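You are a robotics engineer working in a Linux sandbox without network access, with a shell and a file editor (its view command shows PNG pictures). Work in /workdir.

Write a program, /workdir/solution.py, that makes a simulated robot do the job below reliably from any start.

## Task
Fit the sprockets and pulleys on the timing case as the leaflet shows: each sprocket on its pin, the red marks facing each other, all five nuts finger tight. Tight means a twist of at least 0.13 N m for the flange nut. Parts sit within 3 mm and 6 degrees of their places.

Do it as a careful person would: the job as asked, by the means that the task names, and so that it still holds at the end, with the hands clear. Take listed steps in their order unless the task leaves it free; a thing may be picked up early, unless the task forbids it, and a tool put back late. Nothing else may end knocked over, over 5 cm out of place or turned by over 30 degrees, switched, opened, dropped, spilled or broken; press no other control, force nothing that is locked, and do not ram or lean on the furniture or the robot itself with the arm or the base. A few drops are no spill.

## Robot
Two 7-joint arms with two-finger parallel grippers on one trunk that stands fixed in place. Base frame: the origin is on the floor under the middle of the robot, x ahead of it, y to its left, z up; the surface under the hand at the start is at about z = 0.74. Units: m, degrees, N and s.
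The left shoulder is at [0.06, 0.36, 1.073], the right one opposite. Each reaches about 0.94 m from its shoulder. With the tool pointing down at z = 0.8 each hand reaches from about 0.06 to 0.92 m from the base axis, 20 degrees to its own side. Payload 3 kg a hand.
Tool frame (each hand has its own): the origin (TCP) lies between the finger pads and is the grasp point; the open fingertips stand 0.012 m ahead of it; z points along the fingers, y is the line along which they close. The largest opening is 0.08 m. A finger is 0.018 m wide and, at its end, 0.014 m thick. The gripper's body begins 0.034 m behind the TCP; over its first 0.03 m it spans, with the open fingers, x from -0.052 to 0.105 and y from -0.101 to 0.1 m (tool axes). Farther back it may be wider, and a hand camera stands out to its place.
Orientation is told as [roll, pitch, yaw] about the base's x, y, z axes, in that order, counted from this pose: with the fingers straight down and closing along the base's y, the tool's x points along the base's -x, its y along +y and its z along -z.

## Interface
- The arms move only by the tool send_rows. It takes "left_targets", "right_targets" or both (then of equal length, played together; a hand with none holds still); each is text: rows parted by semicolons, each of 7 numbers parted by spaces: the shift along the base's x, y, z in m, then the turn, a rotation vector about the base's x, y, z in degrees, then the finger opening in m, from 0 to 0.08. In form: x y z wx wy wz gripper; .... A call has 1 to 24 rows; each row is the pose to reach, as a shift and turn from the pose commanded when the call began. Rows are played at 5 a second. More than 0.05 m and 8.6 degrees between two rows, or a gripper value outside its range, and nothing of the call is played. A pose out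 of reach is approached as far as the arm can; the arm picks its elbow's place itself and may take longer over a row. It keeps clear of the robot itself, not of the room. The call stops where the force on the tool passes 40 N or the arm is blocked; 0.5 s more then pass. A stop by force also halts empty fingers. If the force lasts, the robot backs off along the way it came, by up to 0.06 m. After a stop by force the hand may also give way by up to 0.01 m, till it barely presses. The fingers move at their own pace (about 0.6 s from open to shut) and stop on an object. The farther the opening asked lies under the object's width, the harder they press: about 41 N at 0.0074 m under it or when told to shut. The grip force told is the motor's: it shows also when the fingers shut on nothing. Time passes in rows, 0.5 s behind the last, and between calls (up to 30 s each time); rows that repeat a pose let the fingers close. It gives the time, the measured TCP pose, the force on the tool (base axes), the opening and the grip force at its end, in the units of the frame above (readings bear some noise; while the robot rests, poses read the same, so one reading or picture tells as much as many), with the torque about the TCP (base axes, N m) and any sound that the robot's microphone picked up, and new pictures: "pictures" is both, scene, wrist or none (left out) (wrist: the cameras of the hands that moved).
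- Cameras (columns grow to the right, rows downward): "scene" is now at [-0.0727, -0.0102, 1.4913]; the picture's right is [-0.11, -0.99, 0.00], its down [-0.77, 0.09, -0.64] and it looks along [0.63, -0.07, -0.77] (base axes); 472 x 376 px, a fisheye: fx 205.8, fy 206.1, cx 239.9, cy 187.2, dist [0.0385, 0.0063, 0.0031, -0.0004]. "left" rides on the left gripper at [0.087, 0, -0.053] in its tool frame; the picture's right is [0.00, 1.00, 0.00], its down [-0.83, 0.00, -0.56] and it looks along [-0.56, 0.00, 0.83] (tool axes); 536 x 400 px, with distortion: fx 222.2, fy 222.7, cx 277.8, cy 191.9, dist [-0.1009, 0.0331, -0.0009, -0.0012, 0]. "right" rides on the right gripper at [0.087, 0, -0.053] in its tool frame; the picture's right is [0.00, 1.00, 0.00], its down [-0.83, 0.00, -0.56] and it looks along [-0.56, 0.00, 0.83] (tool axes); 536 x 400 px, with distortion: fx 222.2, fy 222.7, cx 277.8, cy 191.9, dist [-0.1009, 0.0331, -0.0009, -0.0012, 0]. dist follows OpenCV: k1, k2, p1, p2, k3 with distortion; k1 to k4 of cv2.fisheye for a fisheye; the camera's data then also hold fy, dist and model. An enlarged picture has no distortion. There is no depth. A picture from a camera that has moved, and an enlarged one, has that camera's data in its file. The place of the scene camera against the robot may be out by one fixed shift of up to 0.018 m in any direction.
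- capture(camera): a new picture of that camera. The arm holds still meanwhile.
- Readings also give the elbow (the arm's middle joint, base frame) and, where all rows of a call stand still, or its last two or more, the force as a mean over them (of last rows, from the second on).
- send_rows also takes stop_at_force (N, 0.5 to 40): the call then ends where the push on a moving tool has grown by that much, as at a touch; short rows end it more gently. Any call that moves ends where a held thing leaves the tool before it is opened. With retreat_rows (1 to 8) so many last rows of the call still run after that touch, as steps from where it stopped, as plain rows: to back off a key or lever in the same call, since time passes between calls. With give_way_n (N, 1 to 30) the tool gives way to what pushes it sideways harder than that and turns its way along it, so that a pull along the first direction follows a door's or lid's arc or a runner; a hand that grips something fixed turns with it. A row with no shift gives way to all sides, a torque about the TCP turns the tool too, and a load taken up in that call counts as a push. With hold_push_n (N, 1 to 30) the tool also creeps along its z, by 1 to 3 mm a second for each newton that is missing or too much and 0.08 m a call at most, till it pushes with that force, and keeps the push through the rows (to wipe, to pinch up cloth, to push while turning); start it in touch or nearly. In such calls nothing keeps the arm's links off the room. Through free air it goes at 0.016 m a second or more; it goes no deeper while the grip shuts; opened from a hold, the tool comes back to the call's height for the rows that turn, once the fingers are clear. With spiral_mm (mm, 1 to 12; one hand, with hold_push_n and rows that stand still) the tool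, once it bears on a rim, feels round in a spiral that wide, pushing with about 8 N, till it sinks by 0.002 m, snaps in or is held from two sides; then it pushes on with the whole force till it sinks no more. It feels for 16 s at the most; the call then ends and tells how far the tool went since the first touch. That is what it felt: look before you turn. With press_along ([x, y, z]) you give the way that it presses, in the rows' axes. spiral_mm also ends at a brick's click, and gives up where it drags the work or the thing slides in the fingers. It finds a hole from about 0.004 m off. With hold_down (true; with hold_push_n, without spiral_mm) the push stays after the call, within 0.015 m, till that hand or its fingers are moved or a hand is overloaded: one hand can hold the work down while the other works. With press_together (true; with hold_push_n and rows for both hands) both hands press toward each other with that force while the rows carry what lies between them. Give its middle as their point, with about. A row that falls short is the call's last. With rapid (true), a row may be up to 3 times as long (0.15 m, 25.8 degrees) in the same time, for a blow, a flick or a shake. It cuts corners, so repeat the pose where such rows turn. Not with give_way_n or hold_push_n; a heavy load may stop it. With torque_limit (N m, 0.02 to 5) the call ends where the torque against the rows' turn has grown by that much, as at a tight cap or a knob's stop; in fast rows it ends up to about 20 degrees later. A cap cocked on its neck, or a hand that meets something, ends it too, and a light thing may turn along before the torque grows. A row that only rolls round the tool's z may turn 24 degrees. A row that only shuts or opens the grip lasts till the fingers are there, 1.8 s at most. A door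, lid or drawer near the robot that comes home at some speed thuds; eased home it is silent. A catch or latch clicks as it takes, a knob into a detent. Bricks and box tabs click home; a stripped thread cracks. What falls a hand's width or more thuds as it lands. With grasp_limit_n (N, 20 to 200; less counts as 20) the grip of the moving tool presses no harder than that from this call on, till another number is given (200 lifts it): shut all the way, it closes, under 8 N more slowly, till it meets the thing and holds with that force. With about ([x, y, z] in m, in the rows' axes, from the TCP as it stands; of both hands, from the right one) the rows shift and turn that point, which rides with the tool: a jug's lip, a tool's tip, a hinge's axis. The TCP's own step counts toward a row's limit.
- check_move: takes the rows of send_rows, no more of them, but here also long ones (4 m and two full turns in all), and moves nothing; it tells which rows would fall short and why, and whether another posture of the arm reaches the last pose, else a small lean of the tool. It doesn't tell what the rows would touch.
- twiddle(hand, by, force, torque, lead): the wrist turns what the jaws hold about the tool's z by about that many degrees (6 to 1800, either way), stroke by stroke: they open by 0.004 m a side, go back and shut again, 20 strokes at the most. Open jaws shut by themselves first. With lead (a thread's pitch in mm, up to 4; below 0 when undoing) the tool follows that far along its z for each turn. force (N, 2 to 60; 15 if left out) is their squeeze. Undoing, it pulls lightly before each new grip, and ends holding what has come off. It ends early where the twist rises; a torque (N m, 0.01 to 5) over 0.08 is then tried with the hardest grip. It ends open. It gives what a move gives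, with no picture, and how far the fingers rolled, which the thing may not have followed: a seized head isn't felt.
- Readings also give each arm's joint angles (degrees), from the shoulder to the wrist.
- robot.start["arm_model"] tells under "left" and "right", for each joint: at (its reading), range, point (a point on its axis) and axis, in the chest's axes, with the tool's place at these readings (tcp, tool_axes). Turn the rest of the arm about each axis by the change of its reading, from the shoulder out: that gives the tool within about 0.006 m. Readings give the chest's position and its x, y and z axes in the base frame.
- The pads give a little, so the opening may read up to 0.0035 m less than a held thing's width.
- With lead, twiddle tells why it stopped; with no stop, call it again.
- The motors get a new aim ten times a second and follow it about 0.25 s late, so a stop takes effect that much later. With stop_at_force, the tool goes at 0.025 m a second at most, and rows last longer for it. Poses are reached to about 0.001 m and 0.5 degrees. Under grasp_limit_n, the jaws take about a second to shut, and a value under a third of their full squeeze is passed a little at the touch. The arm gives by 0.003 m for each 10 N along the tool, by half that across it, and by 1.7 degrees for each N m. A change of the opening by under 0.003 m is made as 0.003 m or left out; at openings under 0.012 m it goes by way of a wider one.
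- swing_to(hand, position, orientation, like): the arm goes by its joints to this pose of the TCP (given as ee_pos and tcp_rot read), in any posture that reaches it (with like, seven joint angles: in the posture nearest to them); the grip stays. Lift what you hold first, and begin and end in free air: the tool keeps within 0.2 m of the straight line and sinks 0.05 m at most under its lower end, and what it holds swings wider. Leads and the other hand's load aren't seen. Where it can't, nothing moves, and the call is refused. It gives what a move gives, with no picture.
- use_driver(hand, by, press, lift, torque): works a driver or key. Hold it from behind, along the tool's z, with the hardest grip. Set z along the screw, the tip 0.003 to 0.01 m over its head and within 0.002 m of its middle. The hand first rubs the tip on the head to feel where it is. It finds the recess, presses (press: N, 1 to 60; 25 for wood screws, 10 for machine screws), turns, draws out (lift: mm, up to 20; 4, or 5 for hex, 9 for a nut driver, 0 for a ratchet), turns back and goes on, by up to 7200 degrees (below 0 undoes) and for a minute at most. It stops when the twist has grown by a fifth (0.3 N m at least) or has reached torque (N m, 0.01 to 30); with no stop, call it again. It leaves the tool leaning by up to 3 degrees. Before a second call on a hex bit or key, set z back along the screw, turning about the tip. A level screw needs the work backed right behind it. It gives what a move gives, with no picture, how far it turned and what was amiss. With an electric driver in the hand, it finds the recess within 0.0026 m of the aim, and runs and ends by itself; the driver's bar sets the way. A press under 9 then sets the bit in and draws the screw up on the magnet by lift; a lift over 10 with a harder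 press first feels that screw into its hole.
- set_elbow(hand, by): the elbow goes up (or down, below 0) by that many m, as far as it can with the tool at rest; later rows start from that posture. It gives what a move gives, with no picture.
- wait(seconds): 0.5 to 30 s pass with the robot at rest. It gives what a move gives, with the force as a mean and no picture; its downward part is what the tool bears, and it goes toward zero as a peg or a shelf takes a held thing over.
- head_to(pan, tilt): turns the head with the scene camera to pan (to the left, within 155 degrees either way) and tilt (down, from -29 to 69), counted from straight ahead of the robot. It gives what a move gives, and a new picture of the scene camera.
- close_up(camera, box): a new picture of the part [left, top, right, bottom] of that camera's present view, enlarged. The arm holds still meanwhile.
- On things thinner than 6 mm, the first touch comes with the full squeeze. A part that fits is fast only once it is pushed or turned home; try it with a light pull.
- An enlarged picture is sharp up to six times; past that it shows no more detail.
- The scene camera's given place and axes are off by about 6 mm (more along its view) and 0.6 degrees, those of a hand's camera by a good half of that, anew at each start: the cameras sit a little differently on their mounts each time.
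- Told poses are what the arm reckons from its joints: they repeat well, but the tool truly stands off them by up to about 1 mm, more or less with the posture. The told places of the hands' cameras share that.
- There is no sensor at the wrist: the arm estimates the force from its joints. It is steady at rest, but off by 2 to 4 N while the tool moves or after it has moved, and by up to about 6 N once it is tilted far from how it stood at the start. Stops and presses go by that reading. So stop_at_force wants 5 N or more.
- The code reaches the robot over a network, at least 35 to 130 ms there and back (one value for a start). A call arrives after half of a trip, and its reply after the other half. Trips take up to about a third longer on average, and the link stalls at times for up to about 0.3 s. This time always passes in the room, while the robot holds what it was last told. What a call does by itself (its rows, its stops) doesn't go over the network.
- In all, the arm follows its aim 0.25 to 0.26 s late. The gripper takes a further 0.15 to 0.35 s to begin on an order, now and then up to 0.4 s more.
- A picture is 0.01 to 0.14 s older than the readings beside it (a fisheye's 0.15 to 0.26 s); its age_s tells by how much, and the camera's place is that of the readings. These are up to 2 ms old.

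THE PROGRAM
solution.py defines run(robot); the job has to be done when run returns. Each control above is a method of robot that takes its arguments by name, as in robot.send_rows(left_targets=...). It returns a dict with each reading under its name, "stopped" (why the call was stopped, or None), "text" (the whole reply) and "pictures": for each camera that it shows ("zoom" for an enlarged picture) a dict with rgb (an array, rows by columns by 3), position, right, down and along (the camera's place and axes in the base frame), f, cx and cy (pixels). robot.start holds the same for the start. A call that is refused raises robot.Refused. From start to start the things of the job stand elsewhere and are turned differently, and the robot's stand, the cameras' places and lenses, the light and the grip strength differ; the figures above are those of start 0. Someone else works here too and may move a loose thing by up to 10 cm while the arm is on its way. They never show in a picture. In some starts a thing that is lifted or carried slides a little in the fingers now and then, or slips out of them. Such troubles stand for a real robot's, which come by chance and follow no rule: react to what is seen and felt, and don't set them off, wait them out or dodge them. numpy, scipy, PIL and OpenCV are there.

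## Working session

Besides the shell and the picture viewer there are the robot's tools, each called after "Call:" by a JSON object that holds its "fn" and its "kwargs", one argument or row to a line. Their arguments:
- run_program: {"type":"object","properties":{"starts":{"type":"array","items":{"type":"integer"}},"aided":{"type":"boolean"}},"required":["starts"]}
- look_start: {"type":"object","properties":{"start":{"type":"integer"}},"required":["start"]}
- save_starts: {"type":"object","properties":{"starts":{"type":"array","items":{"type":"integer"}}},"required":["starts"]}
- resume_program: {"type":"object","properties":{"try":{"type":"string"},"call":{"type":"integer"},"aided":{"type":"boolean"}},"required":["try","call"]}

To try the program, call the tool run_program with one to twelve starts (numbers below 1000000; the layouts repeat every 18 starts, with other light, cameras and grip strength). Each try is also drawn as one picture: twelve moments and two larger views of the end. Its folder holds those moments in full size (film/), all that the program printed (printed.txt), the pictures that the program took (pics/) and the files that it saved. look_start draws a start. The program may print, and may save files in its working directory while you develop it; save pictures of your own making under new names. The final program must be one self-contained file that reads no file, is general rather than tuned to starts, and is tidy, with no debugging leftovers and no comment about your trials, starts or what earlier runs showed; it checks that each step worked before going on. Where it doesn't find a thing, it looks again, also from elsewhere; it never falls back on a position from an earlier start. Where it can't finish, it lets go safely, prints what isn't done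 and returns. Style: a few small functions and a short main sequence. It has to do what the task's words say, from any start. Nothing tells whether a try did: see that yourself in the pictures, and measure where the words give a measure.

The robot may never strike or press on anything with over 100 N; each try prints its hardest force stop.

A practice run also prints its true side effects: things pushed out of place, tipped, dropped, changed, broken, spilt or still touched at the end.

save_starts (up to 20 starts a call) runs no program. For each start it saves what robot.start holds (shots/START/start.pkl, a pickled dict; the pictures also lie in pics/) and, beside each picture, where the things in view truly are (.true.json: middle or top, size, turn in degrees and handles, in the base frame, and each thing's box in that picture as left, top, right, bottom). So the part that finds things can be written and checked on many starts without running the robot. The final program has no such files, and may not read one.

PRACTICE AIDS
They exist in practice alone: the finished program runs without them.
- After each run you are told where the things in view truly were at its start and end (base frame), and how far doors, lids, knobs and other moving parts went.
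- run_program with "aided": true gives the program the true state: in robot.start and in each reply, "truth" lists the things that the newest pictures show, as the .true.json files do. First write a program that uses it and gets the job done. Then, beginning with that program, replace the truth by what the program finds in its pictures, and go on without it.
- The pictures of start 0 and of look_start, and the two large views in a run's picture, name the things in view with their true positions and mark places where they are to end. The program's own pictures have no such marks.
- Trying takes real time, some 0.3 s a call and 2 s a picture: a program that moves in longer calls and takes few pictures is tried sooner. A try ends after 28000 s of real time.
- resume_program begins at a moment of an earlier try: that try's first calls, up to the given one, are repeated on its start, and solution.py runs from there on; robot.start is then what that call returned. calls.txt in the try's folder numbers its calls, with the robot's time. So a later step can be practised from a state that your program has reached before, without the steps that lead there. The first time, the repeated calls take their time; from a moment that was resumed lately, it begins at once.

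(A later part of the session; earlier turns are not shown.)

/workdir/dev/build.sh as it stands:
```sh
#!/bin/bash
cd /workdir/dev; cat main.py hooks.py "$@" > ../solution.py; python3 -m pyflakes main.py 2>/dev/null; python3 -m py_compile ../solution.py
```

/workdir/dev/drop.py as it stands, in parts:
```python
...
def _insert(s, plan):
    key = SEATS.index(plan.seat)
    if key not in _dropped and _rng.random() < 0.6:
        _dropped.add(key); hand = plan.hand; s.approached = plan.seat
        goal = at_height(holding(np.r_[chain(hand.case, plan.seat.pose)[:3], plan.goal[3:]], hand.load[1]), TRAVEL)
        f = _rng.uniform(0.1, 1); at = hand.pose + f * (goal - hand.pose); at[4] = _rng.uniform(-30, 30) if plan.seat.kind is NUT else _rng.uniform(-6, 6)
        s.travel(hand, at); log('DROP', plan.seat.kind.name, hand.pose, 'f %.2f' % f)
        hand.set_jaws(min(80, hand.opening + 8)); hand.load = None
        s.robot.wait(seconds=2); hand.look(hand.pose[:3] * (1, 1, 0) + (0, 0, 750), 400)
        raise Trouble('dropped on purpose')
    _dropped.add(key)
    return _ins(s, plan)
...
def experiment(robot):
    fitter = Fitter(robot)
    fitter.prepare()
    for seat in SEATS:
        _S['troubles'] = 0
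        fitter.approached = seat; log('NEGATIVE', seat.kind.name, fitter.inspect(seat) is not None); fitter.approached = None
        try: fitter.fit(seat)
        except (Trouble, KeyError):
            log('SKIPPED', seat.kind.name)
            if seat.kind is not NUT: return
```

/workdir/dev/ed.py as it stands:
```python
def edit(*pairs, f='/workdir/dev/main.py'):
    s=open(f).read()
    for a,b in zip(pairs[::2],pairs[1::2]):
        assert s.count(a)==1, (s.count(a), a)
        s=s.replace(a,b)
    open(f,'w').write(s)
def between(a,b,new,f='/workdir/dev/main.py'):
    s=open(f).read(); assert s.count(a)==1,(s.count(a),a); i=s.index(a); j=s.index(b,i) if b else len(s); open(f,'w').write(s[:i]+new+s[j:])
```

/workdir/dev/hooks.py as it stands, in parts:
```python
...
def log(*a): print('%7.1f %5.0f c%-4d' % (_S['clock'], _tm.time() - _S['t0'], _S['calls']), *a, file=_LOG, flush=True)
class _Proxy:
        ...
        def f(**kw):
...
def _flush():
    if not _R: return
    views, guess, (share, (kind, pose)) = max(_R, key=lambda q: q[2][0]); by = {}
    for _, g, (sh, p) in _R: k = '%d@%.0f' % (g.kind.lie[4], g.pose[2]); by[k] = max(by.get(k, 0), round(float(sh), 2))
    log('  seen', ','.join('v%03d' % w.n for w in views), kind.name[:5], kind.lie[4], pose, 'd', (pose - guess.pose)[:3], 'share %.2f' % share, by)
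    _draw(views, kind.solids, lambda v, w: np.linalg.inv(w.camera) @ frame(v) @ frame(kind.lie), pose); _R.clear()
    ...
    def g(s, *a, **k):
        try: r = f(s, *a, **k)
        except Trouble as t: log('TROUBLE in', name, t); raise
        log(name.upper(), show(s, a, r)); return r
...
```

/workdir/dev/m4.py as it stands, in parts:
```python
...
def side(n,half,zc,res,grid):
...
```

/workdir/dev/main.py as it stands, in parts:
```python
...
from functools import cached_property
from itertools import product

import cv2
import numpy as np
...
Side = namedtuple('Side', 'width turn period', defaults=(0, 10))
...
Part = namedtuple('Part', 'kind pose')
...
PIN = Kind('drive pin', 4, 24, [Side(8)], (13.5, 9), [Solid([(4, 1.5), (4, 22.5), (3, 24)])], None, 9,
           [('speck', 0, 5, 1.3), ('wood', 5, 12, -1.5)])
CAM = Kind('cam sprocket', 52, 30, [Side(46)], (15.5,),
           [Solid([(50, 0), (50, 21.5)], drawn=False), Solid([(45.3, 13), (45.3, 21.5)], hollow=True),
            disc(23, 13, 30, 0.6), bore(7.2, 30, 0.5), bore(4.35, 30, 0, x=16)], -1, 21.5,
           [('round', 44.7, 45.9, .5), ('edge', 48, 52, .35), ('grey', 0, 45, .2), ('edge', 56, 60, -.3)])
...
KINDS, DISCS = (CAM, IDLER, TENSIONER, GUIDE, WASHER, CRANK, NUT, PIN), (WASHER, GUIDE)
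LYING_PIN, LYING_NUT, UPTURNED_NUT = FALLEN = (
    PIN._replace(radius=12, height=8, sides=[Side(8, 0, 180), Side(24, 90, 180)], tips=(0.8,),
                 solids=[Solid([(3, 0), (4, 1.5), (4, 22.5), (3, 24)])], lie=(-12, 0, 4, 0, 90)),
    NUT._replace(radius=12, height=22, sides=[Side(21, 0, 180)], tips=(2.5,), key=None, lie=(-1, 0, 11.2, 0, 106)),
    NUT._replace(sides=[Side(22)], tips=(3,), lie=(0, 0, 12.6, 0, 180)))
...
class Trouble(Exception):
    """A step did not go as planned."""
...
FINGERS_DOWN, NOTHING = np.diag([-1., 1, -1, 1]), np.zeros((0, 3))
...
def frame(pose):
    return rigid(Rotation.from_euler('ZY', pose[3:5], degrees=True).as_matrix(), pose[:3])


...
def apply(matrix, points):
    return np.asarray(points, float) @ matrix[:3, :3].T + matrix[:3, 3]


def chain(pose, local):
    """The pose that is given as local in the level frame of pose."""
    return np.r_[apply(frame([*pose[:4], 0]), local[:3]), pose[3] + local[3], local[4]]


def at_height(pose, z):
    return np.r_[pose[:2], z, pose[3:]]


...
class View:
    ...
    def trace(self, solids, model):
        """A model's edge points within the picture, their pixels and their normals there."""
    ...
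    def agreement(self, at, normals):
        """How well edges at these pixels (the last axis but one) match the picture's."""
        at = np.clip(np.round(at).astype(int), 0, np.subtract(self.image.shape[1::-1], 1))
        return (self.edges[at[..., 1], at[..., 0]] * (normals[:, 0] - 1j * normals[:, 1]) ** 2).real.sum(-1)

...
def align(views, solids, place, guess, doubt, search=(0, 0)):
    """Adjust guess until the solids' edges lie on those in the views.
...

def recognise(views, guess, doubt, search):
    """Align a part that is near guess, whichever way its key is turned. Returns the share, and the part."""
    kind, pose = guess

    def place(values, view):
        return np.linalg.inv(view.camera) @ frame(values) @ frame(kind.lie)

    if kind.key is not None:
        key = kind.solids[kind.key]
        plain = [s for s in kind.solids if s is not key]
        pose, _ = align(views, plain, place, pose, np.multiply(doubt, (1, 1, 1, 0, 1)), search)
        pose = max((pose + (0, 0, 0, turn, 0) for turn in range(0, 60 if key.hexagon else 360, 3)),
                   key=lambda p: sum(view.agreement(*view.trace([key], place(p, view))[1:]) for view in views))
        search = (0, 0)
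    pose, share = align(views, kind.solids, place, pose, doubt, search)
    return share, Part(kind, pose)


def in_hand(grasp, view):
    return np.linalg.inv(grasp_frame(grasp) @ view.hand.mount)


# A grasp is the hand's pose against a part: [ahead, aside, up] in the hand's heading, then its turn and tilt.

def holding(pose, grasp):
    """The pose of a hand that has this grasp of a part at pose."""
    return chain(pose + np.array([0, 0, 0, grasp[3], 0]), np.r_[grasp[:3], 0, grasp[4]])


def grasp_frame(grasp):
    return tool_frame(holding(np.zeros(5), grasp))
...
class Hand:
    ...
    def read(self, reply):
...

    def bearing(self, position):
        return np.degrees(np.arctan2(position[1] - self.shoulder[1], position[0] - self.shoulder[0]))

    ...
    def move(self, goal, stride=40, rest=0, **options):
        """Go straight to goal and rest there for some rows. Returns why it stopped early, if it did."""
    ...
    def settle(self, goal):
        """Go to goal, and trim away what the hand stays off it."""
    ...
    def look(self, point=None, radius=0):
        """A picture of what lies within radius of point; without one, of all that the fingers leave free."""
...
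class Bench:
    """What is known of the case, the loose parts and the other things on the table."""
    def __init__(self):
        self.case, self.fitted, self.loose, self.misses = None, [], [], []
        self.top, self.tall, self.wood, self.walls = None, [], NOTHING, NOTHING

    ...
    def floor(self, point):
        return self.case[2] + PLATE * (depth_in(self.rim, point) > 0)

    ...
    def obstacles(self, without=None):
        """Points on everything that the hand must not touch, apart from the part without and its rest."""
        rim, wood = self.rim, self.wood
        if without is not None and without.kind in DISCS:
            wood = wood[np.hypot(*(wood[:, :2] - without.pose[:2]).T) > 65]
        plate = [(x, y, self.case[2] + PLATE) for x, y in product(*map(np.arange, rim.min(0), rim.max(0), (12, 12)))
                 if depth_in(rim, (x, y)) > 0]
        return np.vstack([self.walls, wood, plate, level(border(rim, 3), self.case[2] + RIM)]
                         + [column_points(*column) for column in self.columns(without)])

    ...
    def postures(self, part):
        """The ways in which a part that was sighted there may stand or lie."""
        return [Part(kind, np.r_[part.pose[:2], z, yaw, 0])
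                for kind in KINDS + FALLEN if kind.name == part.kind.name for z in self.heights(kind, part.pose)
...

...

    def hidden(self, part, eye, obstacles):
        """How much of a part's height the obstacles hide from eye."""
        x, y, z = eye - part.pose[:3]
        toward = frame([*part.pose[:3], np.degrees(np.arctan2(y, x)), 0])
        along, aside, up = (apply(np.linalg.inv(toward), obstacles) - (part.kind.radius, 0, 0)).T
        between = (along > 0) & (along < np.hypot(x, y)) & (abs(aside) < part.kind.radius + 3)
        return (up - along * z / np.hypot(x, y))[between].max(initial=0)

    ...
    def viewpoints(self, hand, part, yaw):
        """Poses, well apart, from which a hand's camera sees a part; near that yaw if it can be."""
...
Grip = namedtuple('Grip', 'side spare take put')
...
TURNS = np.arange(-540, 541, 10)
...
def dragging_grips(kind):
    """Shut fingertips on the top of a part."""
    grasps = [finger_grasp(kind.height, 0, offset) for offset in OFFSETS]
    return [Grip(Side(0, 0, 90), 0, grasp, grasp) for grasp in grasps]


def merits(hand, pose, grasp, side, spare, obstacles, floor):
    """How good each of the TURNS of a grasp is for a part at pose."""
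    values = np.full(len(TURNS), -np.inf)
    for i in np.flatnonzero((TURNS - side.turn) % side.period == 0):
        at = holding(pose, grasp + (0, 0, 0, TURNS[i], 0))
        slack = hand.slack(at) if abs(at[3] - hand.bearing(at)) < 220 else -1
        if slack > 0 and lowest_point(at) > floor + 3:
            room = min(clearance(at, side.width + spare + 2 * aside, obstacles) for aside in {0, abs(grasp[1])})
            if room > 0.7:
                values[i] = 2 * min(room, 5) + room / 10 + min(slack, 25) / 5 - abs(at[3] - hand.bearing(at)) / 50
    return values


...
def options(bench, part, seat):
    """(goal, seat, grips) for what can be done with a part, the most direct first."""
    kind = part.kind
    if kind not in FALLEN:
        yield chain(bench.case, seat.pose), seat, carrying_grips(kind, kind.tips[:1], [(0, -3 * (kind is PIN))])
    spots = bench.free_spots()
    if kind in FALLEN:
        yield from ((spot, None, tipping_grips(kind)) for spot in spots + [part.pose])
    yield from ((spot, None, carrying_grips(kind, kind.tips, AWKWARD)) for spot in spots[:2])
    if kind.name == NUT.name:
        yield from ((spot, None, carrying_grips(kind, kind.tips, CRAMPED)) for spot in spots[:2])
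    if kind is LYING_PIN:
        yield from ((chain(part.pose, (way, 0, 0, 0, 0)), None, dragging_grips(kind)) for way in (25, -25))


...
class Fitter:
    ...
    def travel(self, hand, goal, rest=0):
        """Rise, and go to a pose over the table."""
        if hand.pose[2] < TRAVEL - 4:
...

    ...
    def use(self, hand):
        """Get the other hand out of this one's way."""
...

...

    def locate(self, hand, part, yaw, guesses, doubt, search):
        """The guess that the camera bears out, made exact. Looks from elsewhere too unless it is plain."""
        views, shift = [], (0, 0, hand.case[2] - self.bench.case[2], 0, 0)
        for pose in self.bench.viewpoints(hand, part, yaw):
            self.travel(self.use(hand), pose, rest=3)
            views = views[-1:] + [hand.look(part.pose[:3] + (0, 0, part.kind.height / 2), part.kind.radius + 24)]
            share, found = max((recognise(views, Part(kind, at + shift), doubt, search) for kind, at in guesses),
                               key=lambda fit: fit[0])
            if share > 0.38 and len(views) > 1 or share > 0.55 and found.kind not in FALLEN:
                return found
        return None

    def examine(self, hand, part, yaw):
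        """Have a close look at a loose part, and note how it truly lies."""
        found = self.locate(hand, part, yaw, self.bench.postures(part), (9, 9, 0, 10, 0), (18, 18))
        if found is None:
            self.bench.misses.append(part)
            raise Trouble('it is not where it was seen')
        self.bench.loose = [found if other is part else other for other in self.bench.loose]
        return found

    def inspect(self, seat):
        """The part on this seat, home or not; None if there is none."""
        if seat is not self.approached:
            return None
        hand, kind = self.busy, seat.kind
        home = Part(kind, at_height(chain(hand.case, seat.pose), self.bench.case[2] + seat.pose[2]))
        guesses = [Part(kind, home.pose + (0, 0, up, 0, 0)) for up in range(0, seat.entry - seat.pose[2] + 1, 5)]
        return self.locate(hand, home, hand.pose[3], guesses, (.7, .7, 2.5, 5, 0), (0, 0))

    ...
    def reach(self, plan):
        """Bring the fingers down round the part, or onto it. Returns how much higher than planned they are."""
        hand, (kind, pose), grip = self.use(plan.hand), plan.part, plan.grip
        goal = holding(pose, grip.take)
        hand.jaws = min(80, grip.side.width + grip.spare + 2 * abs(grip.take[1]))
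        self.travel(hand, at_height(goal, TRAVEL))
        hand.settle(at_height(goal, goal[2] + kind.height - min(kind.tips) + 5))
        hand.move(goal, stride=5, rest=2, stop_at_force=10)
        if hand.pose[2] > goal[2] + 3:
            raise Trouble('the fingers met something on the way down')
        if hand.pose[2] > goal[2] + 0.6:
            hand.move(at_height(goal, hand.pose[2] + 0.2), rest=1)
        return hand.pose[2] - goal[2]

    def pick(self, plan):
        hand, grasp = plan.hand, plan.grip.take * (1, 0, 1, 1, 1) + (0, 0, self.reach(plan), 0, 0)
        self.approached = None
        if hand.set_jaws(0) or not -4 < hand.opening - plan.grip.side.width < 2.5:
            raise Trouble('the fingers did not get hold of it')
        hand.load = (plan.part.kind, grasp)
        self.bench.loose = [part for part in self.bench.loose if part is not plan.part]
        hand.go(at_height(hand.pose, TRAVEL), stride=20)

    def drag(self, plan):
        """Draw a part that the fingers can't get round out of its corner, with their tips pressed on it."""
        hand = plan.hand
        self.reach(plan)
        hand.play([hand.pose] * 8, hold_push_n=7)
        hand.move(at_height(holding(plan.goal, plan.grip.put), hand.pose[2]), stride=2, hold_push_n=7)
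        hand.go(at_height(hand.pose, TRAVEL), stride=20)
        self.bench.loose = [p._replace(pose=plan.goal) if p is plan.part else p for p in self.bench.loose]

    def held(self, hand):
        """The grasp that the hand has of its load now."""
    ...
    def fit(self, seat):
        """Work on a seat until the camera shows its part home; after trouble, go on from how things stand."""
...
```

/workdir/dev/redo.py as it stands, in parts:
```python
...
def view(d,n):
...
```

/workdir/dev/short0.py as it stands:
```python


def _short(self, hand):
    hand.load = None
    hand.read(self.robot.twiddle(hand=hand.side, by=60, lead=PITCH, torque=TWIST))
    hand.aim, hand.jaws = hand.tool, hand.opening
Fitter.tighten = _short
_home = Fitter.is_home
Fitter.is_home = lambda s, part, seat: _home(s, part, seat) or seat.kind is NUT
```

View /workdir/pics/t.png

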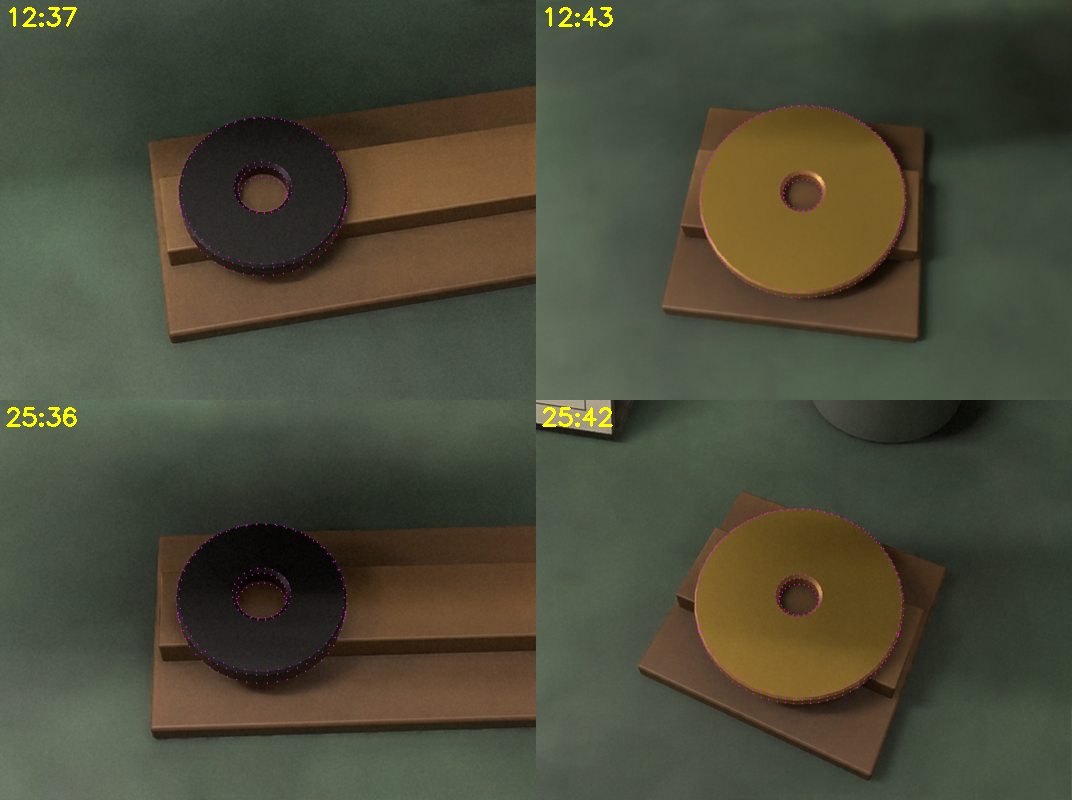

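```bash
cd /workdir/dev; cp main.py main_v3.py; python3 - <<'E'
from ed import *
between('def recognise(views, guess, doubt, search):','def in_hand(','''def recognise(views, guess, doubt, search):
    """Align a part that is near guess, whichever way its key is turned. Returns the share, and the part.

    The yaw of a leaning part is the way it leans, so its key is left out.
    """
    kind, pose = guess
    key = None if kind.key is None else kind.solids[kind.key]
    plain = [s for s in kind.solids if s is not key]

    def place(values, view):
        return np.linalg.inv(view.camera) @ frame(values) @ frame(kind.lie)

    if key is None or pose[4]:
        pose, share = align(views, plain, place, pose, doubt, search)
    else:
        pose, _ = align(views, plain, place, pose, np.multiply(doubt, (1, 1, 1, 0, 1)), search)
        pose = max((pose + (0, 0, 0, turn, 0) for turn in range(0, 60 if key.hexagon else 360, 3)),
                   key=lambda p: sum(view.agreement(*view.trace([key], place(p, view))[1:]) for view in views))
        pose, share = align(views, kind.solids, place, pose, doubt)
    return share, Part(kind, pose)


def leanings(parts):
    """The ways in which these parts may be propped up at one edge."""
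    return [Part(kind, pose + (0, 0, kind.radius * abs(np.sin(np.radians(lean))), turn, lean))
            for kind, pose in parts for lean in (-30, -12, 12, 30)
            for turn in ((0,) if kind in (LYING_PIN, LYING_NUT) else range(0, 180, 45))]


''')
edit('''    """The pose of a hand that has this grasp of a part at pose."""
    return chain(pose + np.array([0, 0, 0, grasp[3], 0]), np.r_[grasp[:3], 0, grasp[4]])
''','''    """The pose of a hand that has this grasp of a part at pose; it leans with the part as far as it can."""
    position = apply(frame(pose) @ frame([0, 0, 0, grasp[3], 0]), grasp[:3])
    return np.r_[position, pose[3] + grasp[3], grasp[4] + pose[4] * np.cos(np.radians(grasp[3]))]
''',
'''        self.case, self.fitted, self.loose, self.misses = None, [], [], []
''','''        self.case, self.fitted, self.loose = None, [], []
        self.misses, self.fumbles = [], NOTHING  # parts that were not where they seemed, and where fingers failed
''',
"if without is not None and without.kind in DISCS:","if without is not None and without.kind in DISCS and without.pose[2] > self.case[2] + 4:",
"return np.vstack([self.walls, wood, plate, level","return np.vstack([self.walls, self.fumbles, wood, plate, level",
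'''    def hidden(self, part, eye, obstacles):''','''    def ways_out(self, part):
        """Poses a little way from a part, first those with the most room. A lying pin goes along its axis."""
        obstacles = self.obstacles(part)
        obstacles = obstacles[obstacles[:, 2] > self.floor(part.pose) + 2]
        turns = range(0, 360, 180 if part.kind is LYING_PIN else 45)
        goals = [chain(part.pose, (25 * np.cos(a), 25 * np.sin(a), 0, 0, 0)) for a in np.radians(turns)]
        return sorted(goals, key=lambda goal: -np.hypot(*(obstacles - goal[:3]).T[:2]).min())[:3]

    def hidden(self, part, eye, obstacles):''',
"Grip(Side(0, 0, 90), 0, grasp, grasp)","Grip(Side(0), 0, grasp, grasp)",
'''    for i in np.flatnonzero((TURNS - side.turn) % side.period == 0):
''','''    follows = (TURNS % 180 == 0) | (abs(pose[4]) < 6 or side.width == 0)
    for i in np.flatnonzero(((TURNS - side.turn) % side.period == 0) & follows):
''',
'''    if kind not in FALLEN:
        yield chain''','''    if kind not in FALLEN and part.pose[4] == 0:
        yield chain''',
'''    if kind is LYING_PIN:
        yield from ((chain(part.pose, (way, 0, 0, 0, 0)), None, dragging_grips(kind)) for way in (25, -25))
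''','''    if kind is LYING_PIN or part.pose[2] < bench.floor(part.pose) + 10:
        yield from ((goal, None, dragging_grips(kind)) for goal in bench.ways_out(part))
''',
"    if kind is LYING_PIN or part.pose[2] < bench.floor(part.pose) + 10:","    if part.pose[2] < bench.floor(part.pose) + 10:",
'''        hand.settle(at_height(goal, goal[2] + kind.height - min(kind.tips) + 5))
        hand.move(goal, stride=5, rest=2, stop_at_force=10)
''','''        hand.settle(at_height(goal, goal[2] + kind.height - min(kind.tips) + 5 + abs(pose[4]) / 4))
        hand.move(goal, stride=5, rest=2, stop_at_force=10)
        self.bench.fumbles = np.vstack([self.bench.fumbles, hand.fingertips()])
''',
'''        hand.load = (plan.part.kind, grasp)
''','''        hand.load, self.bench.fumbles = (plan.part.kind, grasp), NOTHING
''',
'''    def bearing(self, position):''','''    def fingertips(self):
        return apply(self.tool, [(0, sign * (self.opening / 2 + 7), 12) for sign in (-1, 1)])

    def bearing(self, position):''',
'''        self.bench.loose = [p._replace(pose=plan.goal) if p is plan.part else p for p in self.bench.loose]
''','''        self.bench.loose = [p._replace(pose=plan.goal) if p is plan.part else p for p in self.bench.loose]
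        self.bench.fumbles = NOTHING
''')
between('''    def locate(self, hand, part, yaw, guesses, doubt, search):''','''    def examine(''','''    def locate(self, hand, part, yaw, guesses, doubt, search=(0, 0), unlikely=()):
        """The guess that the camera bears out, made exact. Unless it is plain, looks from elsewhere too."""
        def best(parts, freedom):
            fits = [recognise(views, Part(kind, at + shift), freedom, search) for kind, at in parts]
            return max(fits, key=lambda fit: fit[0])

        views, shift = [], (0, 0, hand.case[2] - self.bench.case[2], 0, 0)
        for pose in self.bench.viewpoints(hand, part, yaw):
            self.travel(self.use(hand), pose, rest=3)
            views = views[-1:] + [hand.look(part.pose[:3] + (0, 0, part.kind.height / 2), part.kind.radius + 24)]
            share, found = best(guesses, doubt)
            if share < 0.55 and len(views) > 1 and unlikely:
                other_share, other = best(unlikely, (9, 9, 4, 25, 10))
                if other_share > max(share, 0.35) + 0.08:
                    return other
            if share > 0.38 and len(views) > 1 or share > 0.55 and found.kind not in FALLEN:
                return found
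        return None

''')
edit('''        found = self.locate(hand, part, yaw, self.bench.postures(part), (9, 9, 0, 10, 0), (18, 18))
''','''        postures = self.bench.postures(part)
        found = self.locate(hand, part, yaw, postures, (9, 9, 0, 10, 0), (18, 18), leanings(postures))
''',"(.7, .7, 2.5, 5, 0), (0, 0))","(.7, .7, 2.5, 5, 0))")
E
grep -n "fumbles" main.py
cat > t5.py <<'E'
from redo import *
import time
def go(run,ns,kind,xy,truth):
    V=[view('../runs/'+run,n) for n in ns]; B=Bench(); B.case=V[0].hand.case
    P=B.postures(Part(kind,np.r_[xy,740,0,0])); t=time.time()
    a=max((recognise(V,g,(9,9,0,10,0),(18,18)) for g in P),key=lambda f:f[0]); t1=time.time()
    F=sorted((recognise(V,g,(9,9,4,25,10),(18,18)) for g in leanings(P)),key=lambda f:-f[0]); s,p=F[0]
    mid=apply(frame(p.pose)@frame(p.kind.lie),(0,0,kind.height/2))
    print(run,ns,'level %.2f'%a[0],'lean',np.array([f[0] for f in F[:5]]),p.kind.lie[4],p.pose,'mid',mid,truth,'t %.0f %.0f'%(t1-t,time.time()-t1),flush=True)
go('024_start26',(49,50),CAM,(634,168),(633,170,763,10))
go('024_start26',(50,51),CAM,(634,168),(633,170,763,10))
go('024_start31',(90,91),CAM,(514,199),(513,199,764,10))
go('024_start32',(87,88),CAM,(500,172),(499,172,764,10))
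go('024_start27',(44,45),PIN,(634,228),(632,232,747,73))
go('020_start6',(20,21),PIN,(690,129),(688,130,744,90))
go('020_start6',(25,26),PIN,(690,129),(688,130,744,90))
go('022_start6',(22,23),PIN,(713,128),(709,130,744,90))
E
python3 t5.py
```

```text
663:        self.misses, self.fumbles = [], NOTHING  # parts that were not where they seemed, and where fingers failed
693:        return np.vstack([self.walls, self.fumbles, wood, plate, level(border(rim, 3), self.case[2] + RIM)]
1058:        self.bench.fumbles = np.vstack([self.bench.fumbles, hand.fingertips()])
1070:        hand.load, self.bench.fumbles = (plan.part.kind, grasp), NOTHING
1082:        self.bench.fumbles = NOTHING
024_start26 (49, 50) level 0.33 lean [0.86 0.59 0.56 0.43 0.42] 0 [634.5  165.54 749.51  87.95   9.46] mid [634.59 168.   764.31] (633, 170, 763, 10) t 0 3
024_start26 (50, 51) level 0.30 lean [0.82 0.5  0.5  0.47 0.42] 0 [634.48 165.77 750.02  88.49   9.37] mid [634.54 168.21 764.82] (633, 170, 763, 10) t 0 3
024_start31 (90, 91) level 0.35 lean [0.83 0.83 0.49 0.46 0.41] 0 [515.   196.74 749.98 155.72  10.27] mid [512.57 197.84 764.74] (513, 199, 764, 10) t 0 3
024_start32 (87, 88) level 0.26 lean [0.81 0.56 0.45 0.41 0.36] 0 [501.92 171.23 749.9   -3.28  -9.8 ] mid [499.37 171.37 764.68] (499, 172, 764, 10) t 0 3
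024_start27 (44, 45) level 0.44 lean [0.45 0.44 0.41 0.4  0.39] 90 [631.8  231.16 746.29  26.97  28.95] mid [633.52 232.04 749.79] (632, 232, 747, 73) t 2 13
020_start6 (20, 21) level 0.36 lean [0.65 0.53 0.51 0.5  0.5 ] 90 [687.5  131.   742.28   1.7    8.08] mid [688.06 131.02 746.24] (688, 130, 744, 90) t 2 13
020_start6 (25, 26) level 0.50 lean [0.61 0.55 0.55 0.52 0.52] 90 [687.21 131.05 742.97   0.11   9.8 ] mid [687.89 131.05 746.91] (688, 130, 744, 90) t 2 12
022_start6 (22, 23) level 0.49 lean [0.56 0.55 0.48 0.45 0.42] 90 [708.35 128.01 737.8   -3.66  15.16] mid [709.39 127.94 741.66] (709, 130, 744, 90) t 2 13
```

```bash
cd /workdir/dev; cat > t6.py <<'E'
from redo import *
def go(run,ns,xy,yaw):
    V=[view('../runs/'+run,n) for n in ns]; z=V[0].hand.case[2]; o=[]
    for dy in (-2,-1,0,1,2):
        s,p=recognise(V,Part(LYING_PIN,np.array([xy[0],xy[1]+dy,z,yaw,0])),(9,9,0,10,0),(0,0)); o.append('%.2f(%.1f,%.1f,%.0f)'%(s,*p.pose[[0,1,3]]))
    print(run,ns,' '.join(o))
    o=[]
    for y0 in (0,30,150):
      s,p=recognise(V,Part(LYING_PIN,np.array([xy[0]+2,xy[1],z,y0,0])),(9,9,0,10,0),(18,18)); o.append('%.2f(%.1f,%.1f,%.0f)'%(s,*p.pose[[0,1,3]]))
      for k in range(2): s,p=recognise(V,p,(9,9,0,10,0),(3,3)); o.append('>%.2f(%.1f,%.1f,%.0f)'%(s,*p.pose[[0,1,3]]))
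    print('    ',' '.join(o))
for ns in ((20,),(21,),(20,21),(25,26)): go('020_start6',ns,(688,130),3)
go('022_start6',(22,23),(709,130),3); go('022_start6',(23,24),(709,130),3)
E
python3 t6.py
```

```text
020_start6 (20,) 0.63(688.7,128.0,4) 0.46(688.3,128.6,-1) 0.63(688.2,130.3,4) 0.64(688.2,130.3,4) 0.47(688.2,131.4,4)
     0.46(688.3,128.6,-1) >0.46(688.3,128.6,-1) >0.46(688.3,128.6,-1) 0.32(687.9,131.7,28) >0.31(688.0,131.6,28) >0.30(687.9,131.8,27) 0.34(674.9,128.5,149) >0.34(674.9,128.5,149) >0.32(675.0,128.0,153)
020_start6 (21,) 0.30(688.1,128.1,9) 0.50(688.1,129.3,4) 0.76(687.9,130.8,4) 0.75(688.0,130.8,4) 0.38(687.9,131.7,-2)
     0.48(687.8,129.2,-1) >0.46(687.8,129.3,0) >0.50(687.9,129.4,2) 0.28(689.5,127.0,30) >0.28(689.5,127.0,30) >0.28(689.5,127.0,30) 0.24(689.1,136.1,150) >0.21(689.1,136.0,150) >0.22(689.1,136.0,150)
020_start6 (20, 21) 0.37(688.5,128.0,4) 0.45(688.2,129.3,3) 0.57(688.2,130.8,4) 0.57(688.2,130.8,4) 0.31(688.2,131.8,3)
     0.38(688.0,128.9,-0) >0.36(688.0,129.1,-1) >0.40(688.0,128.7,-1) 0.27(689.4,127.0,30) >0.30(689.6,126.9,30) >0.28(689.6,126.9,30) 0.23(688.6,134.7,157) >0.21(688.3,134.3,160) >0.22(688.3,134.3,160)
020_start6 (25, 26) 0.46(688.2,128.2,3) 0.51(688.2,128.8,1) 0.65(688.1,130.4,4) 0.65(688.1,130.4,4) 0.44(688.1,131.5,3)
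     0.49(688.1,128.7,0) >0.50(688.2,128.6,2) >0.66(688.1,130.4,4) 0.25(687.3,133.9,32) >0.27(687.2,133.9,32) >0.28(687.2,134.0,32) 0.21(689.2,135.4,150) >0.22(689.2,135.5,150) >0.23(689.2,135.5,150)
022_start6 (22, 23) 0.41(709.8,128.1,4) 0.73(709.7,129.6,3) 0.72(709.7,129.6,3) 0.40(709.7,131.3,2) 0.40(709.6,131.9,4)
     0.37(709.7,128.3,-0) >0.48(709.6,128.8,-2) >0.50(709.6,128.9,-1) 0.22(709.1,132.4,31) >0.23(709.1,132.3,31) >0.21(709.1,132.4,30) 0.37(709.7,128.3,180) >0.48(709.6,128.8,178) >0.49(709.6,128.9,179)
022_start6 (23, 24) 0.45(709.6,128.3,2) 0.62(709.6,129.6,3) 0.62(709.6,129.6,3) 0.38(709.0,131.2,3) 0.38(709.0,131.8,5)
     0.46(709.8,128.6,1) >0.43(709.8,128.6,2) >0.44(709.8,128.6,2) 0.33(708.7,133.1,30) >0.31(708.6,133.2,29) >0.30(708.6,133.2,28) 0.62(709.6,129.6,183) >0.62(709.6,129.6,183) >0.62(709.6,129.6,183)
```

```bash
cd /workdir/dev; python3 - <<'E'
from ed import *
edit('''def leanings(parts):''','''def best_fit(views, guesses, doubt, search):
    """The best of the guesses once aligned, and its share. A middling one is tried again from close by."""
    share, part = max((recognise(views, guess, doubt, search) for guess in guesses), key=itemgetter(0))
    for nudge in np.random.default_rng(0).normal(0, 0.25, (16, 5)) * doubt:
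        if 0.3 < share < 0.6:
            retry = recognise(views, part._replace(pose=part.pose + nudge), doubt, (0, 0))
            share, part = max((share, part), retry, key=itemgetter(0))
    return share, part


def leanings(parts):''',
"from itertools import product\n","from itertools import product\nfrom operator import itemgetter\n",
"for lean in (-30, -12, 12, 30)","for lean in (-36, -22, -10, 10, 22, 36)")
between('''    def locate(self, hand, part, yaw, guesses''','''    def examine(''','''    def locate(self, hand, part, yaw, guesses, doubt, search=(0, 0)):
        """The guess that the camera bears out, made exact. Unless it is plain, looks from elsewhere too."""
        views, shift = [], (0, 0, hand.case[2] - self.bench.case[2], 0, 0)
        guesses = [Part(kind, pose + shift) for kind, pose in guesses]
        for pose in self.bench.viewpoints(hand, part, yaw):
            self.travel(self.use(hand), pose, rest=3)
            views = views[-1:] + [hand.look(part.pose[:3] + (0, 0, part.kind.height / 2), part.kind.radius + 24)]
            share, found = best_fit(views, guesses, doubt, search)
            if share < 0.55 and len(views) > 1 and any(search):
                propped_share, propped = best_fit(views, leanings(guesses), (9, 9, 4, 25, 10), search)
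                if propped_share > max(share, 0.4) + 0.1:
                    return propped
            if share > 0.4 and len(views) > 1 or share > 0.55 and found.kind not in FALLEN:
                return found
        return None

''')
edit('''        postures = self.bench.postures(part)
        found = self.locate(hand, part, yaw, postures, (9, 9, 0, 10, 0), (18, 18), leanings(postures))
''','''        found = self.locate(hand, part, yaw, self.bench.postures(part), (9, 9, 0, 10, 0), (18, 18))
''')
s=open('t5.py').read()
s=s.replace("a=max((recognise(V,g,(9,9,0,10,0),(18,18)) for g in P),key=lambda f:f[0])","a=best_fit(V,P,(9,9,0,10,0),(18,18))").replace("F=sorted((recognise(V,g,(9,9,4,25,10),(18,18)) for g in leanings(P)),key=lambda f:-f[0])","F=[best_fit(V,leanings(P),(9,9,4,25,10),(18,18))]").replace("'level %.2f'%a[0],","'level %.2f'%a[0],a[1].pose,")
open('t5.py','w').write(s)
E
python3 t5.py
```

```text
024_start26 (49, 50) level 0.35 [634.65 168.32 741.42 584.19   0.  ] lean [0.86] 0 [634.5  165.54 749.5   87.93   9.45] mid [634.59 168.   764.29] (633, 170, 763, 10) t 5 4
024_start26 (50, 51) level 0.31 [634.72 166.3  741.42 576.41   0.  ] lean [0.82] 0 [634.49 165.75 750.    88.53   9.35] mid [634.56 168.19 764.8 ] (633, 170, 763, 10) t 5 5
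024_start31 (90, 91) level 0.35 [512.33 197.87 740.86 655.12   0.  ] lean [0.85] 0 [515.   196.74 749.96 155.42  10.25] mid [512.57 197.85 764.72] (513, 199, 764, 10) t 5 5
024_start32 (87, 88) level 0.26 [499.18 173.59 740.77  31.2    0.  ] lean [0.81] 0 [501.92 171.23 749.89  -3.32  -9.8 ] mid [499.37 171.38 764.68] (499, 172, 764, 10) t 0 5
024_start27 (44, 45) level 0.44 [632.3  231.36 740.92  26.54   0.  ] lean [0.46] 90 [632.87 232.18 742.19  24.45   4.3 ] mid [633.14 232.31 746.18] (632, 232, 747, 73) t 3 20
020_start6 (20, 21) level 0.52 [688.19 130.6  741.13   2.25   0.  ] lean [0.62] 90 [687.54 130.96 742.11   1.73   8.  ] mid [688.1  130.98 746.07] (688, 130, 744, 90) t 2 18
020_start6 (25, 26) level 0.65 [688.08 130.38 741.13   3.74   0.  ] lean [0.61] 90 [687.21 131.05 742.95   0.12   9.83] mid [687.89 131.05 746.89] (688, 130, 744, 90) t 2 16
022_start6 (22, 23) level 0.72 [709.7  129.57 741.17   3.19   0.  ] lean [0.56] 90 [708.34 127.97 737.71  -3.65  15.13] mid [709.38 127.9  741.57] (709, 130, 744, 90) t 2 18
```

```bash
cd /workdir/dev; python3 - <<'E'
from ed import *
edit("        if hand.pose[2] > goal[2] + 3:\n            raise Trouble('the fingers met","        if hand.pose[2] > goal[2] + (3 if grip.side.width else 9):\n            raise Trouble('the fingers met")
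edit("k = '%d@%.0f' % (g.kind.lie[4], g.pose[2]);","k = 'lean%d' % g.kind.lie[4] if g.pose[4] else '%d@%.0f' % (g.kind.lie[4], g.pose[2] // 5 * 5);",f='hooks.py')
edit("        fitter.approached = seat; log(","        if seat.kind not in (PIN, CAM): fitter.approached = seat; log(","f = _rng.uniform(0.1, 1);","f = max(0, _rng.uniform(-0.4, 1));",f='drop.py')
E
./build.sh short0.py drop.py
```

```text
(no output)
```

Call:
{"fn": "run_program", "kwargs": {
  "starts": [26,27,31,32],
  "aided": true
}}

```text
start 26: the program ran to its end; ended at 2070 s after 962 calls; force stops 0; side effects: none; picture: runs/025_start26/film.png
truly, at the start (base frame, m): drive pin middle [0.608, 0.493, 0.752], turned 178.0 degrees; cam sprocket middle [0.445, 0.121, 0.755], turned -73.0 degrees; sprocket washer middle [0.768, 0.308, 0.756], turned -116.0 degrees; drive pin middle [0.747, 0.126, 0.752], turned -88.0 degrees; cam sprocket middle [0.601, 0.214, 0.755], turned -83.0 degrees; sprocket washer middle [0.743, 0.257, 0.756], turned -116.0 degrees; crank sprocket middle [0.644, -0.412, 0.753], turned 94.0 degrees; belt guide middle [0.676, -0.288, 0.756], turned -102.0 degrees; idler pulley middle [0.709, -0.182, 0.753], turned 55.0 degrees; tensioner pulley middle [0.56, -0.419, 0.753], turned 65.0 degrees; flange nut middle [0.39, -0.381, 0.746], turned -123.0 degrees; flange nut middle [0.817, -0.426, 0.746], turned 131.0 degrees; flange nut middle [0.765, -0.4, 0.746], turned -74.0 degrees; flange nut middle [0.41, -0.05, 0.746], turned -93.0 degrees; flange nut middle [0.554, -0.507, 0.746], turned -39.0 degrees; guide rest middle [0.676, -0.288, 0.747], turned -102.0 degrees
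truly, at the end (base frame, m): 
drive pin at the far cam stud: dropped on purpose
sprocket washer at the far cam stud: dropped on purpose
sprocket washer at the near cam stud: dropped on purpose
crank sprocket at the crank stud: dropped on purpose
belt guide at the crank stud: dropped on purpose
tensioner pulley at the tensioner stud: dropped on purpose
idler pulley at the idler stud: dropped on purpose
flange nut at the far cam stud: dropped on purpose
flange nut at the near cam stud: dropped on purpose
flange nut at the near cam stud: row 1 steps farther than a row can; nothing moved
flange nut at the near cam stud: row 1 steps farther than a row can; nothing moved
flange nut at the near cam stud: row 1 steps farther than a row can; nothing moved
flange nut at the crank stud: row 1 steps farther than a row can; nothing moved
flange nut at the crank stud: row 1 steps farther than a row can; nothing moved
flange nut at the crank stud: row 1 steps farther than a row can; nothing moved
flange nut at the crank stud: row 1 steps farther than a row can; nothing moved
flange nut at the tensioner stud: row 1 steps farther than a row can; nothing moved
flange nut at the tensioner stud: row 1 steps farther than a row can; nothing moved
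flange nut at the tensioner stud: row 1 steps farther than a row can; nothing moved
flange nut at the tensioner stud: row 1 steps farther than a row can; nothing moved

start 27: the program ran to its end; ended at 385 s after 183 calls; force stops 0; side effects: none; picture: runs/025_start27/film.png
truly, at the start (base frame, m): drive pin middle [0.631, 0.492, 0.752], turned -64.0 degrees; cam sprocket middle [0.454, 0.238, 0.755], turned 135.0 degrees; sprocket washer middle [0.764, 0.424, 0.756], turned -79.0 degrees; drive pin middle [0.673, 0.45, 0.752], turned 142.0 degrees; cam sprocket middle [0.625, 0.325, 0.755], turned 90.0 degrees; sprocket washer middle [0.775, 0.369, 0.756], turned -79.0 degrees; crank sprocket middle [0.496, -0.006, 0.753], turned 74.0 degrees; belt guide middle [0.728, -0.246, 0.756], turned -101.0 degrees; idler pulley middle [0.544, -0.367, 0.753], turned -7.0 degrees; tensioner pulley middle [0.705, -0.071, 0.753], turned -85.0 degrees; flange nut middle [0.912, -0.261, 0.746], turned -3.0 degrees; flange nut middle [0.47, -0.191, 0.746], turned 82.0 degrees; flange nut middle [0.637, -0.172, 0.746], turned -169.0 degrees; flange nut middle [0.445, -0.137, 0.746], turned 62.0 degrees; flange nut middle [0.469, -0.083, 0.746], turned -29.0 degrees; pin rack middle [0.55, 0.445, 0.748], turned -90.0 degrees
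truly, at the end (base frame, m): drive pin middle [0.651, 0.163, 0.768], turned -74.0 degrees; cam sprocket middle [0.454, 0.238, 0.755], turned 135.0 degrees; sprocket washer middle [0.764, 0.424, 0.756], turned -79.0 degrees; drive pin middle [0.66, 0.335, 0.757], turned -143.0 degrees; cam sprocket middle [0.625, 0.325, 0.755], turned 90.0 degrees; sprocket washer middle [0.775, 0.369, 0.756], turned -79.0 degrees; crank sprocket middle [0.496, -0.006, 0.753], turned 74.0 degrees; belt guide middle [0.728, -0.246, 0.756], turned -101.0 degrees; idler pulley middle [0.544, -0.367, 0.753], turned -7.0 degrees; tensioner pulley middle [0.705, -0.071, 0.753], turned -85.0 degrees; flange nut middle [0.912, -0.261, 0.746], turned -3.0 degrees; flange nut middle [0.47, -0.191, 0.746], turned 82.0 degrees; flange nut middle [0.637, -0.172, 0.746], turned -169.0 degrees; flange nut middle [0.445, -0.137, 0.746], turned 62.0 degrees; flange nut middle [0.469, -0.083, 0.746], turned -29.0 degrees; pin rack middle [0.55, 0.445, 0.748], turned -90.0 degrees
drive pin at the far cam stud: dropped on purpose
drive pin at the near cam stud: none is to be seen
drive pin at the near cam stud: the fingers met something on the way down
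drive pin at the near cam stud: none can be gripped where it is
drive pin at the near cam stud: none is to be seen

start 31: the program ran to its end; ended at 808 s after 411 calls; force stops 0; side effects: none; picture: runs/025_start31/film.png
truly, at the start (base frame, m): drive pin middle [0.528, 0.113, 0.752], turned 74.0 degrees; cam sprocket middle [0.428, 0.239, 0.755], turned -163.0 degrees; sprocket washer middle [0.681, 0.402, 0.756], turned -87.0 degrees; drive pin middle [0.555, 0.268, 0.752], turned 180.0 degrees; cam sprocket middle [0.806, 0.421, 0.755], turned 119.0 degrees; sprocket washer middle [0.684, 0.346, 0.756], turned -87.0 degrees; crank sprocket middle [0.618, -0.118, 0.753], turned 67.0 degrees; belt guide middle [0.779, -0.284, 0.756], turned -91.0 degrees; idler pulley middle [0.697, -0.406, 0.753], turned 107.0 degrees; tensioner pulley middle [0.436, -0.243, 0.753], turned 83.0 degrees; flange nut middle [0.868, -0.176, 0.746], turned 90.0 degrees; flange nut middle [0.488, -0.025, 0.746], turned -81.0 degrees; flange nut middle [0.665, -0.179, 0.746], turned 105.0 degrees; flange nut middle [0.649, -0.275, 0.746], turned 49.0 degrees; flange nut middle [0.789, -0.17, 0.746], turned -32.0 degrees; washer rest middle [0.682, 0.374, 0.747], turned -87.0 degrees
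truly, at the end (base frame, m): drive pin middle [0.701, 0.163, 0.768], turned 99.0 degrees; cam sprocket middle [0.603, 0.163, 0.783], turned 1.0 degrees; sprocket washer middle [0.717, 0.163, 0.805], turned -118.0 degrees; drive pin middle [0.619, 0.163, 0.768], turned 102.0 degrees; cam sprocket middle [0.717, 0.163, 0.783], turned 179.0 degrees; sprocket washer middle [0.709, 0.192, 0.795], turned -56.0 degrees; crank sprocket middle [0.618, -0.118, 0.753], turned 67.0 degrees; belt guide middle [0.779, -0.284, 0.756], turned -91.0 degrees; idler pulley middle [0.697, -0.406, 0.753], turned 107.0 degrees; tensioner pulley middle [0.436, -0.243, 0.753], turned 83.0 degrees; flange nut middle [0.868, -0.176, 0.746], turned 90.0 degrees; flange nut middle [0.488, -0.025, 0.746], turned -81.0 degrees; flange nut middle [0.665, -0.179, 0.746], turned 105.0 degrees; flange nut middle [0.649, -0.275, 0.746], turned 49.0 degrees; flange nut middle [0.789, -0.17, 0.746], turned -32.0 degrees; pin rack middle [0.6, 0.445, 0.748], turned -90.0 degrees
drive pin at the far cam stud: dropped on purpose
drive pin at the near cam stud: dropped on purpose
cam sprocket at the far cam stud: dropped on purpose
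sprocket washer at the far cam stud: dropped on purpose
sprocket washer at the far cam stud: the fingers did not get hold of it
sprocket washer at the far cam stud: it is not where it was seen
sprocket washer at the far cam stud: none is to be seen

start 32: the program ran to its end; ended at 1939 s after 926 calls; force stops 0; side effects: none; picture: runs/025_start32/film.png
truly, at the start (base frame, m): drive pin middle [0.583, 0.292, 0.752], turned -11.0 degrees; cam sprocket middle [0.428, 0.187, 0.755], turned 151.0 degrees; sprocket washer middle [0.79, 0.488, 0.756], turned -104.0 degrees; drive pin middle [0.549, 0.363, 0.752], turned 60.0 degrees; cam sprocket middle [0.72, 0.277, 0.755], turned 38.0 degrees; sprocket washer middle [0.777, 0.433, 0.756], turned -104.0 degrees; crank sprocket middle [0.534, -0.408, 0.753], turned -177.0 degrees; belt guide middle [0.833, -0.286, 0.756], turned -101.0 degrees; idler pulley middle [0.694, -0.444, 0.753], turned -13.0 degrees; tensioner pulley middle [0.74, -0.139, 0.753], turned -34.0 degrees; flange nut middle [0.628, -0.276, 0.746], turned 99.0 degrees; flange nut middle [0.75, -0.219, 0.746], turned -4.0 degrees; flange nut middle [0.515, -0.32, 0.746], turned 114.0 degrees; flange nut middle [0.589, -0.086, 0.746], turned -106.0 degrees; flange nut middle [0.729, -0.285, 0.746], turned -37.0 degrees; pin rack middle [0.6, 0.445, 0.748], turned -90.0 degrees
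truly, at the end (base frame, m): drive pin middle [0.619, 0.163, 0.768], turned -143.0 degrees; cam sprocket middle [0.603, 0.163, 0.783], turned 0.0 degrees; sprocket washer middle [0.603, 0.162, 0.8], turned -134.0 degrees; drive pin middle [0.701, 0.163, 0.768], turned 58.0 degrees; cam sprocket middle [0.717, 0.162, 0.783], turned -179.0 degrees; sprocket washer middle [0.717, 0.163, 0.8], turned 167.0 degrees; crank sprocket middle [0.66, -0.062, 0.781], turned -90.0 degrees; belt guide middle [0.66, -0.062, 0.796], turned -14.0 degrees; idler pulley middle [0.726, 0.033, 0.781], turned -139.0 degrees; tensioner pulley middle [0.594, 0.046, 0.781], turned -9.0 degrees; flange nut middle [0.66, -0.062, 0.813], turned -180.0 degrees; flange nut middle [0.603, 0.163, 0.818], turned -65.0 degrees; flange nut middle [0.726, 0.033, 0.809], turned 60.0 degrees; flange nut middle [0.717, 0.163, 0.818], turned -50.0 degrees; flange nut middle [0.594, 0.046, 0.809], turned 69.0 degrees; timing leaflet middle [0.934, 0.033, 0.873], turned -91.0 degrees
drive pin at the far cam stud: dropped on purpose
drive pin at the near cam stud: dropped on purpose
cam sprocket at the far cam stud: dropped on purpose
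sprocket washer at the far cam stud: dropped on purpose
belt guide at the crank stud: dropped on purpose
idler pulley at the idler stud: dropped on purpose
flange nut at the crank stud: dropped on purpose
flange nut at the tensioner stud: dropped on purpose
flange nut at the idler stud: dropped on purpose
```

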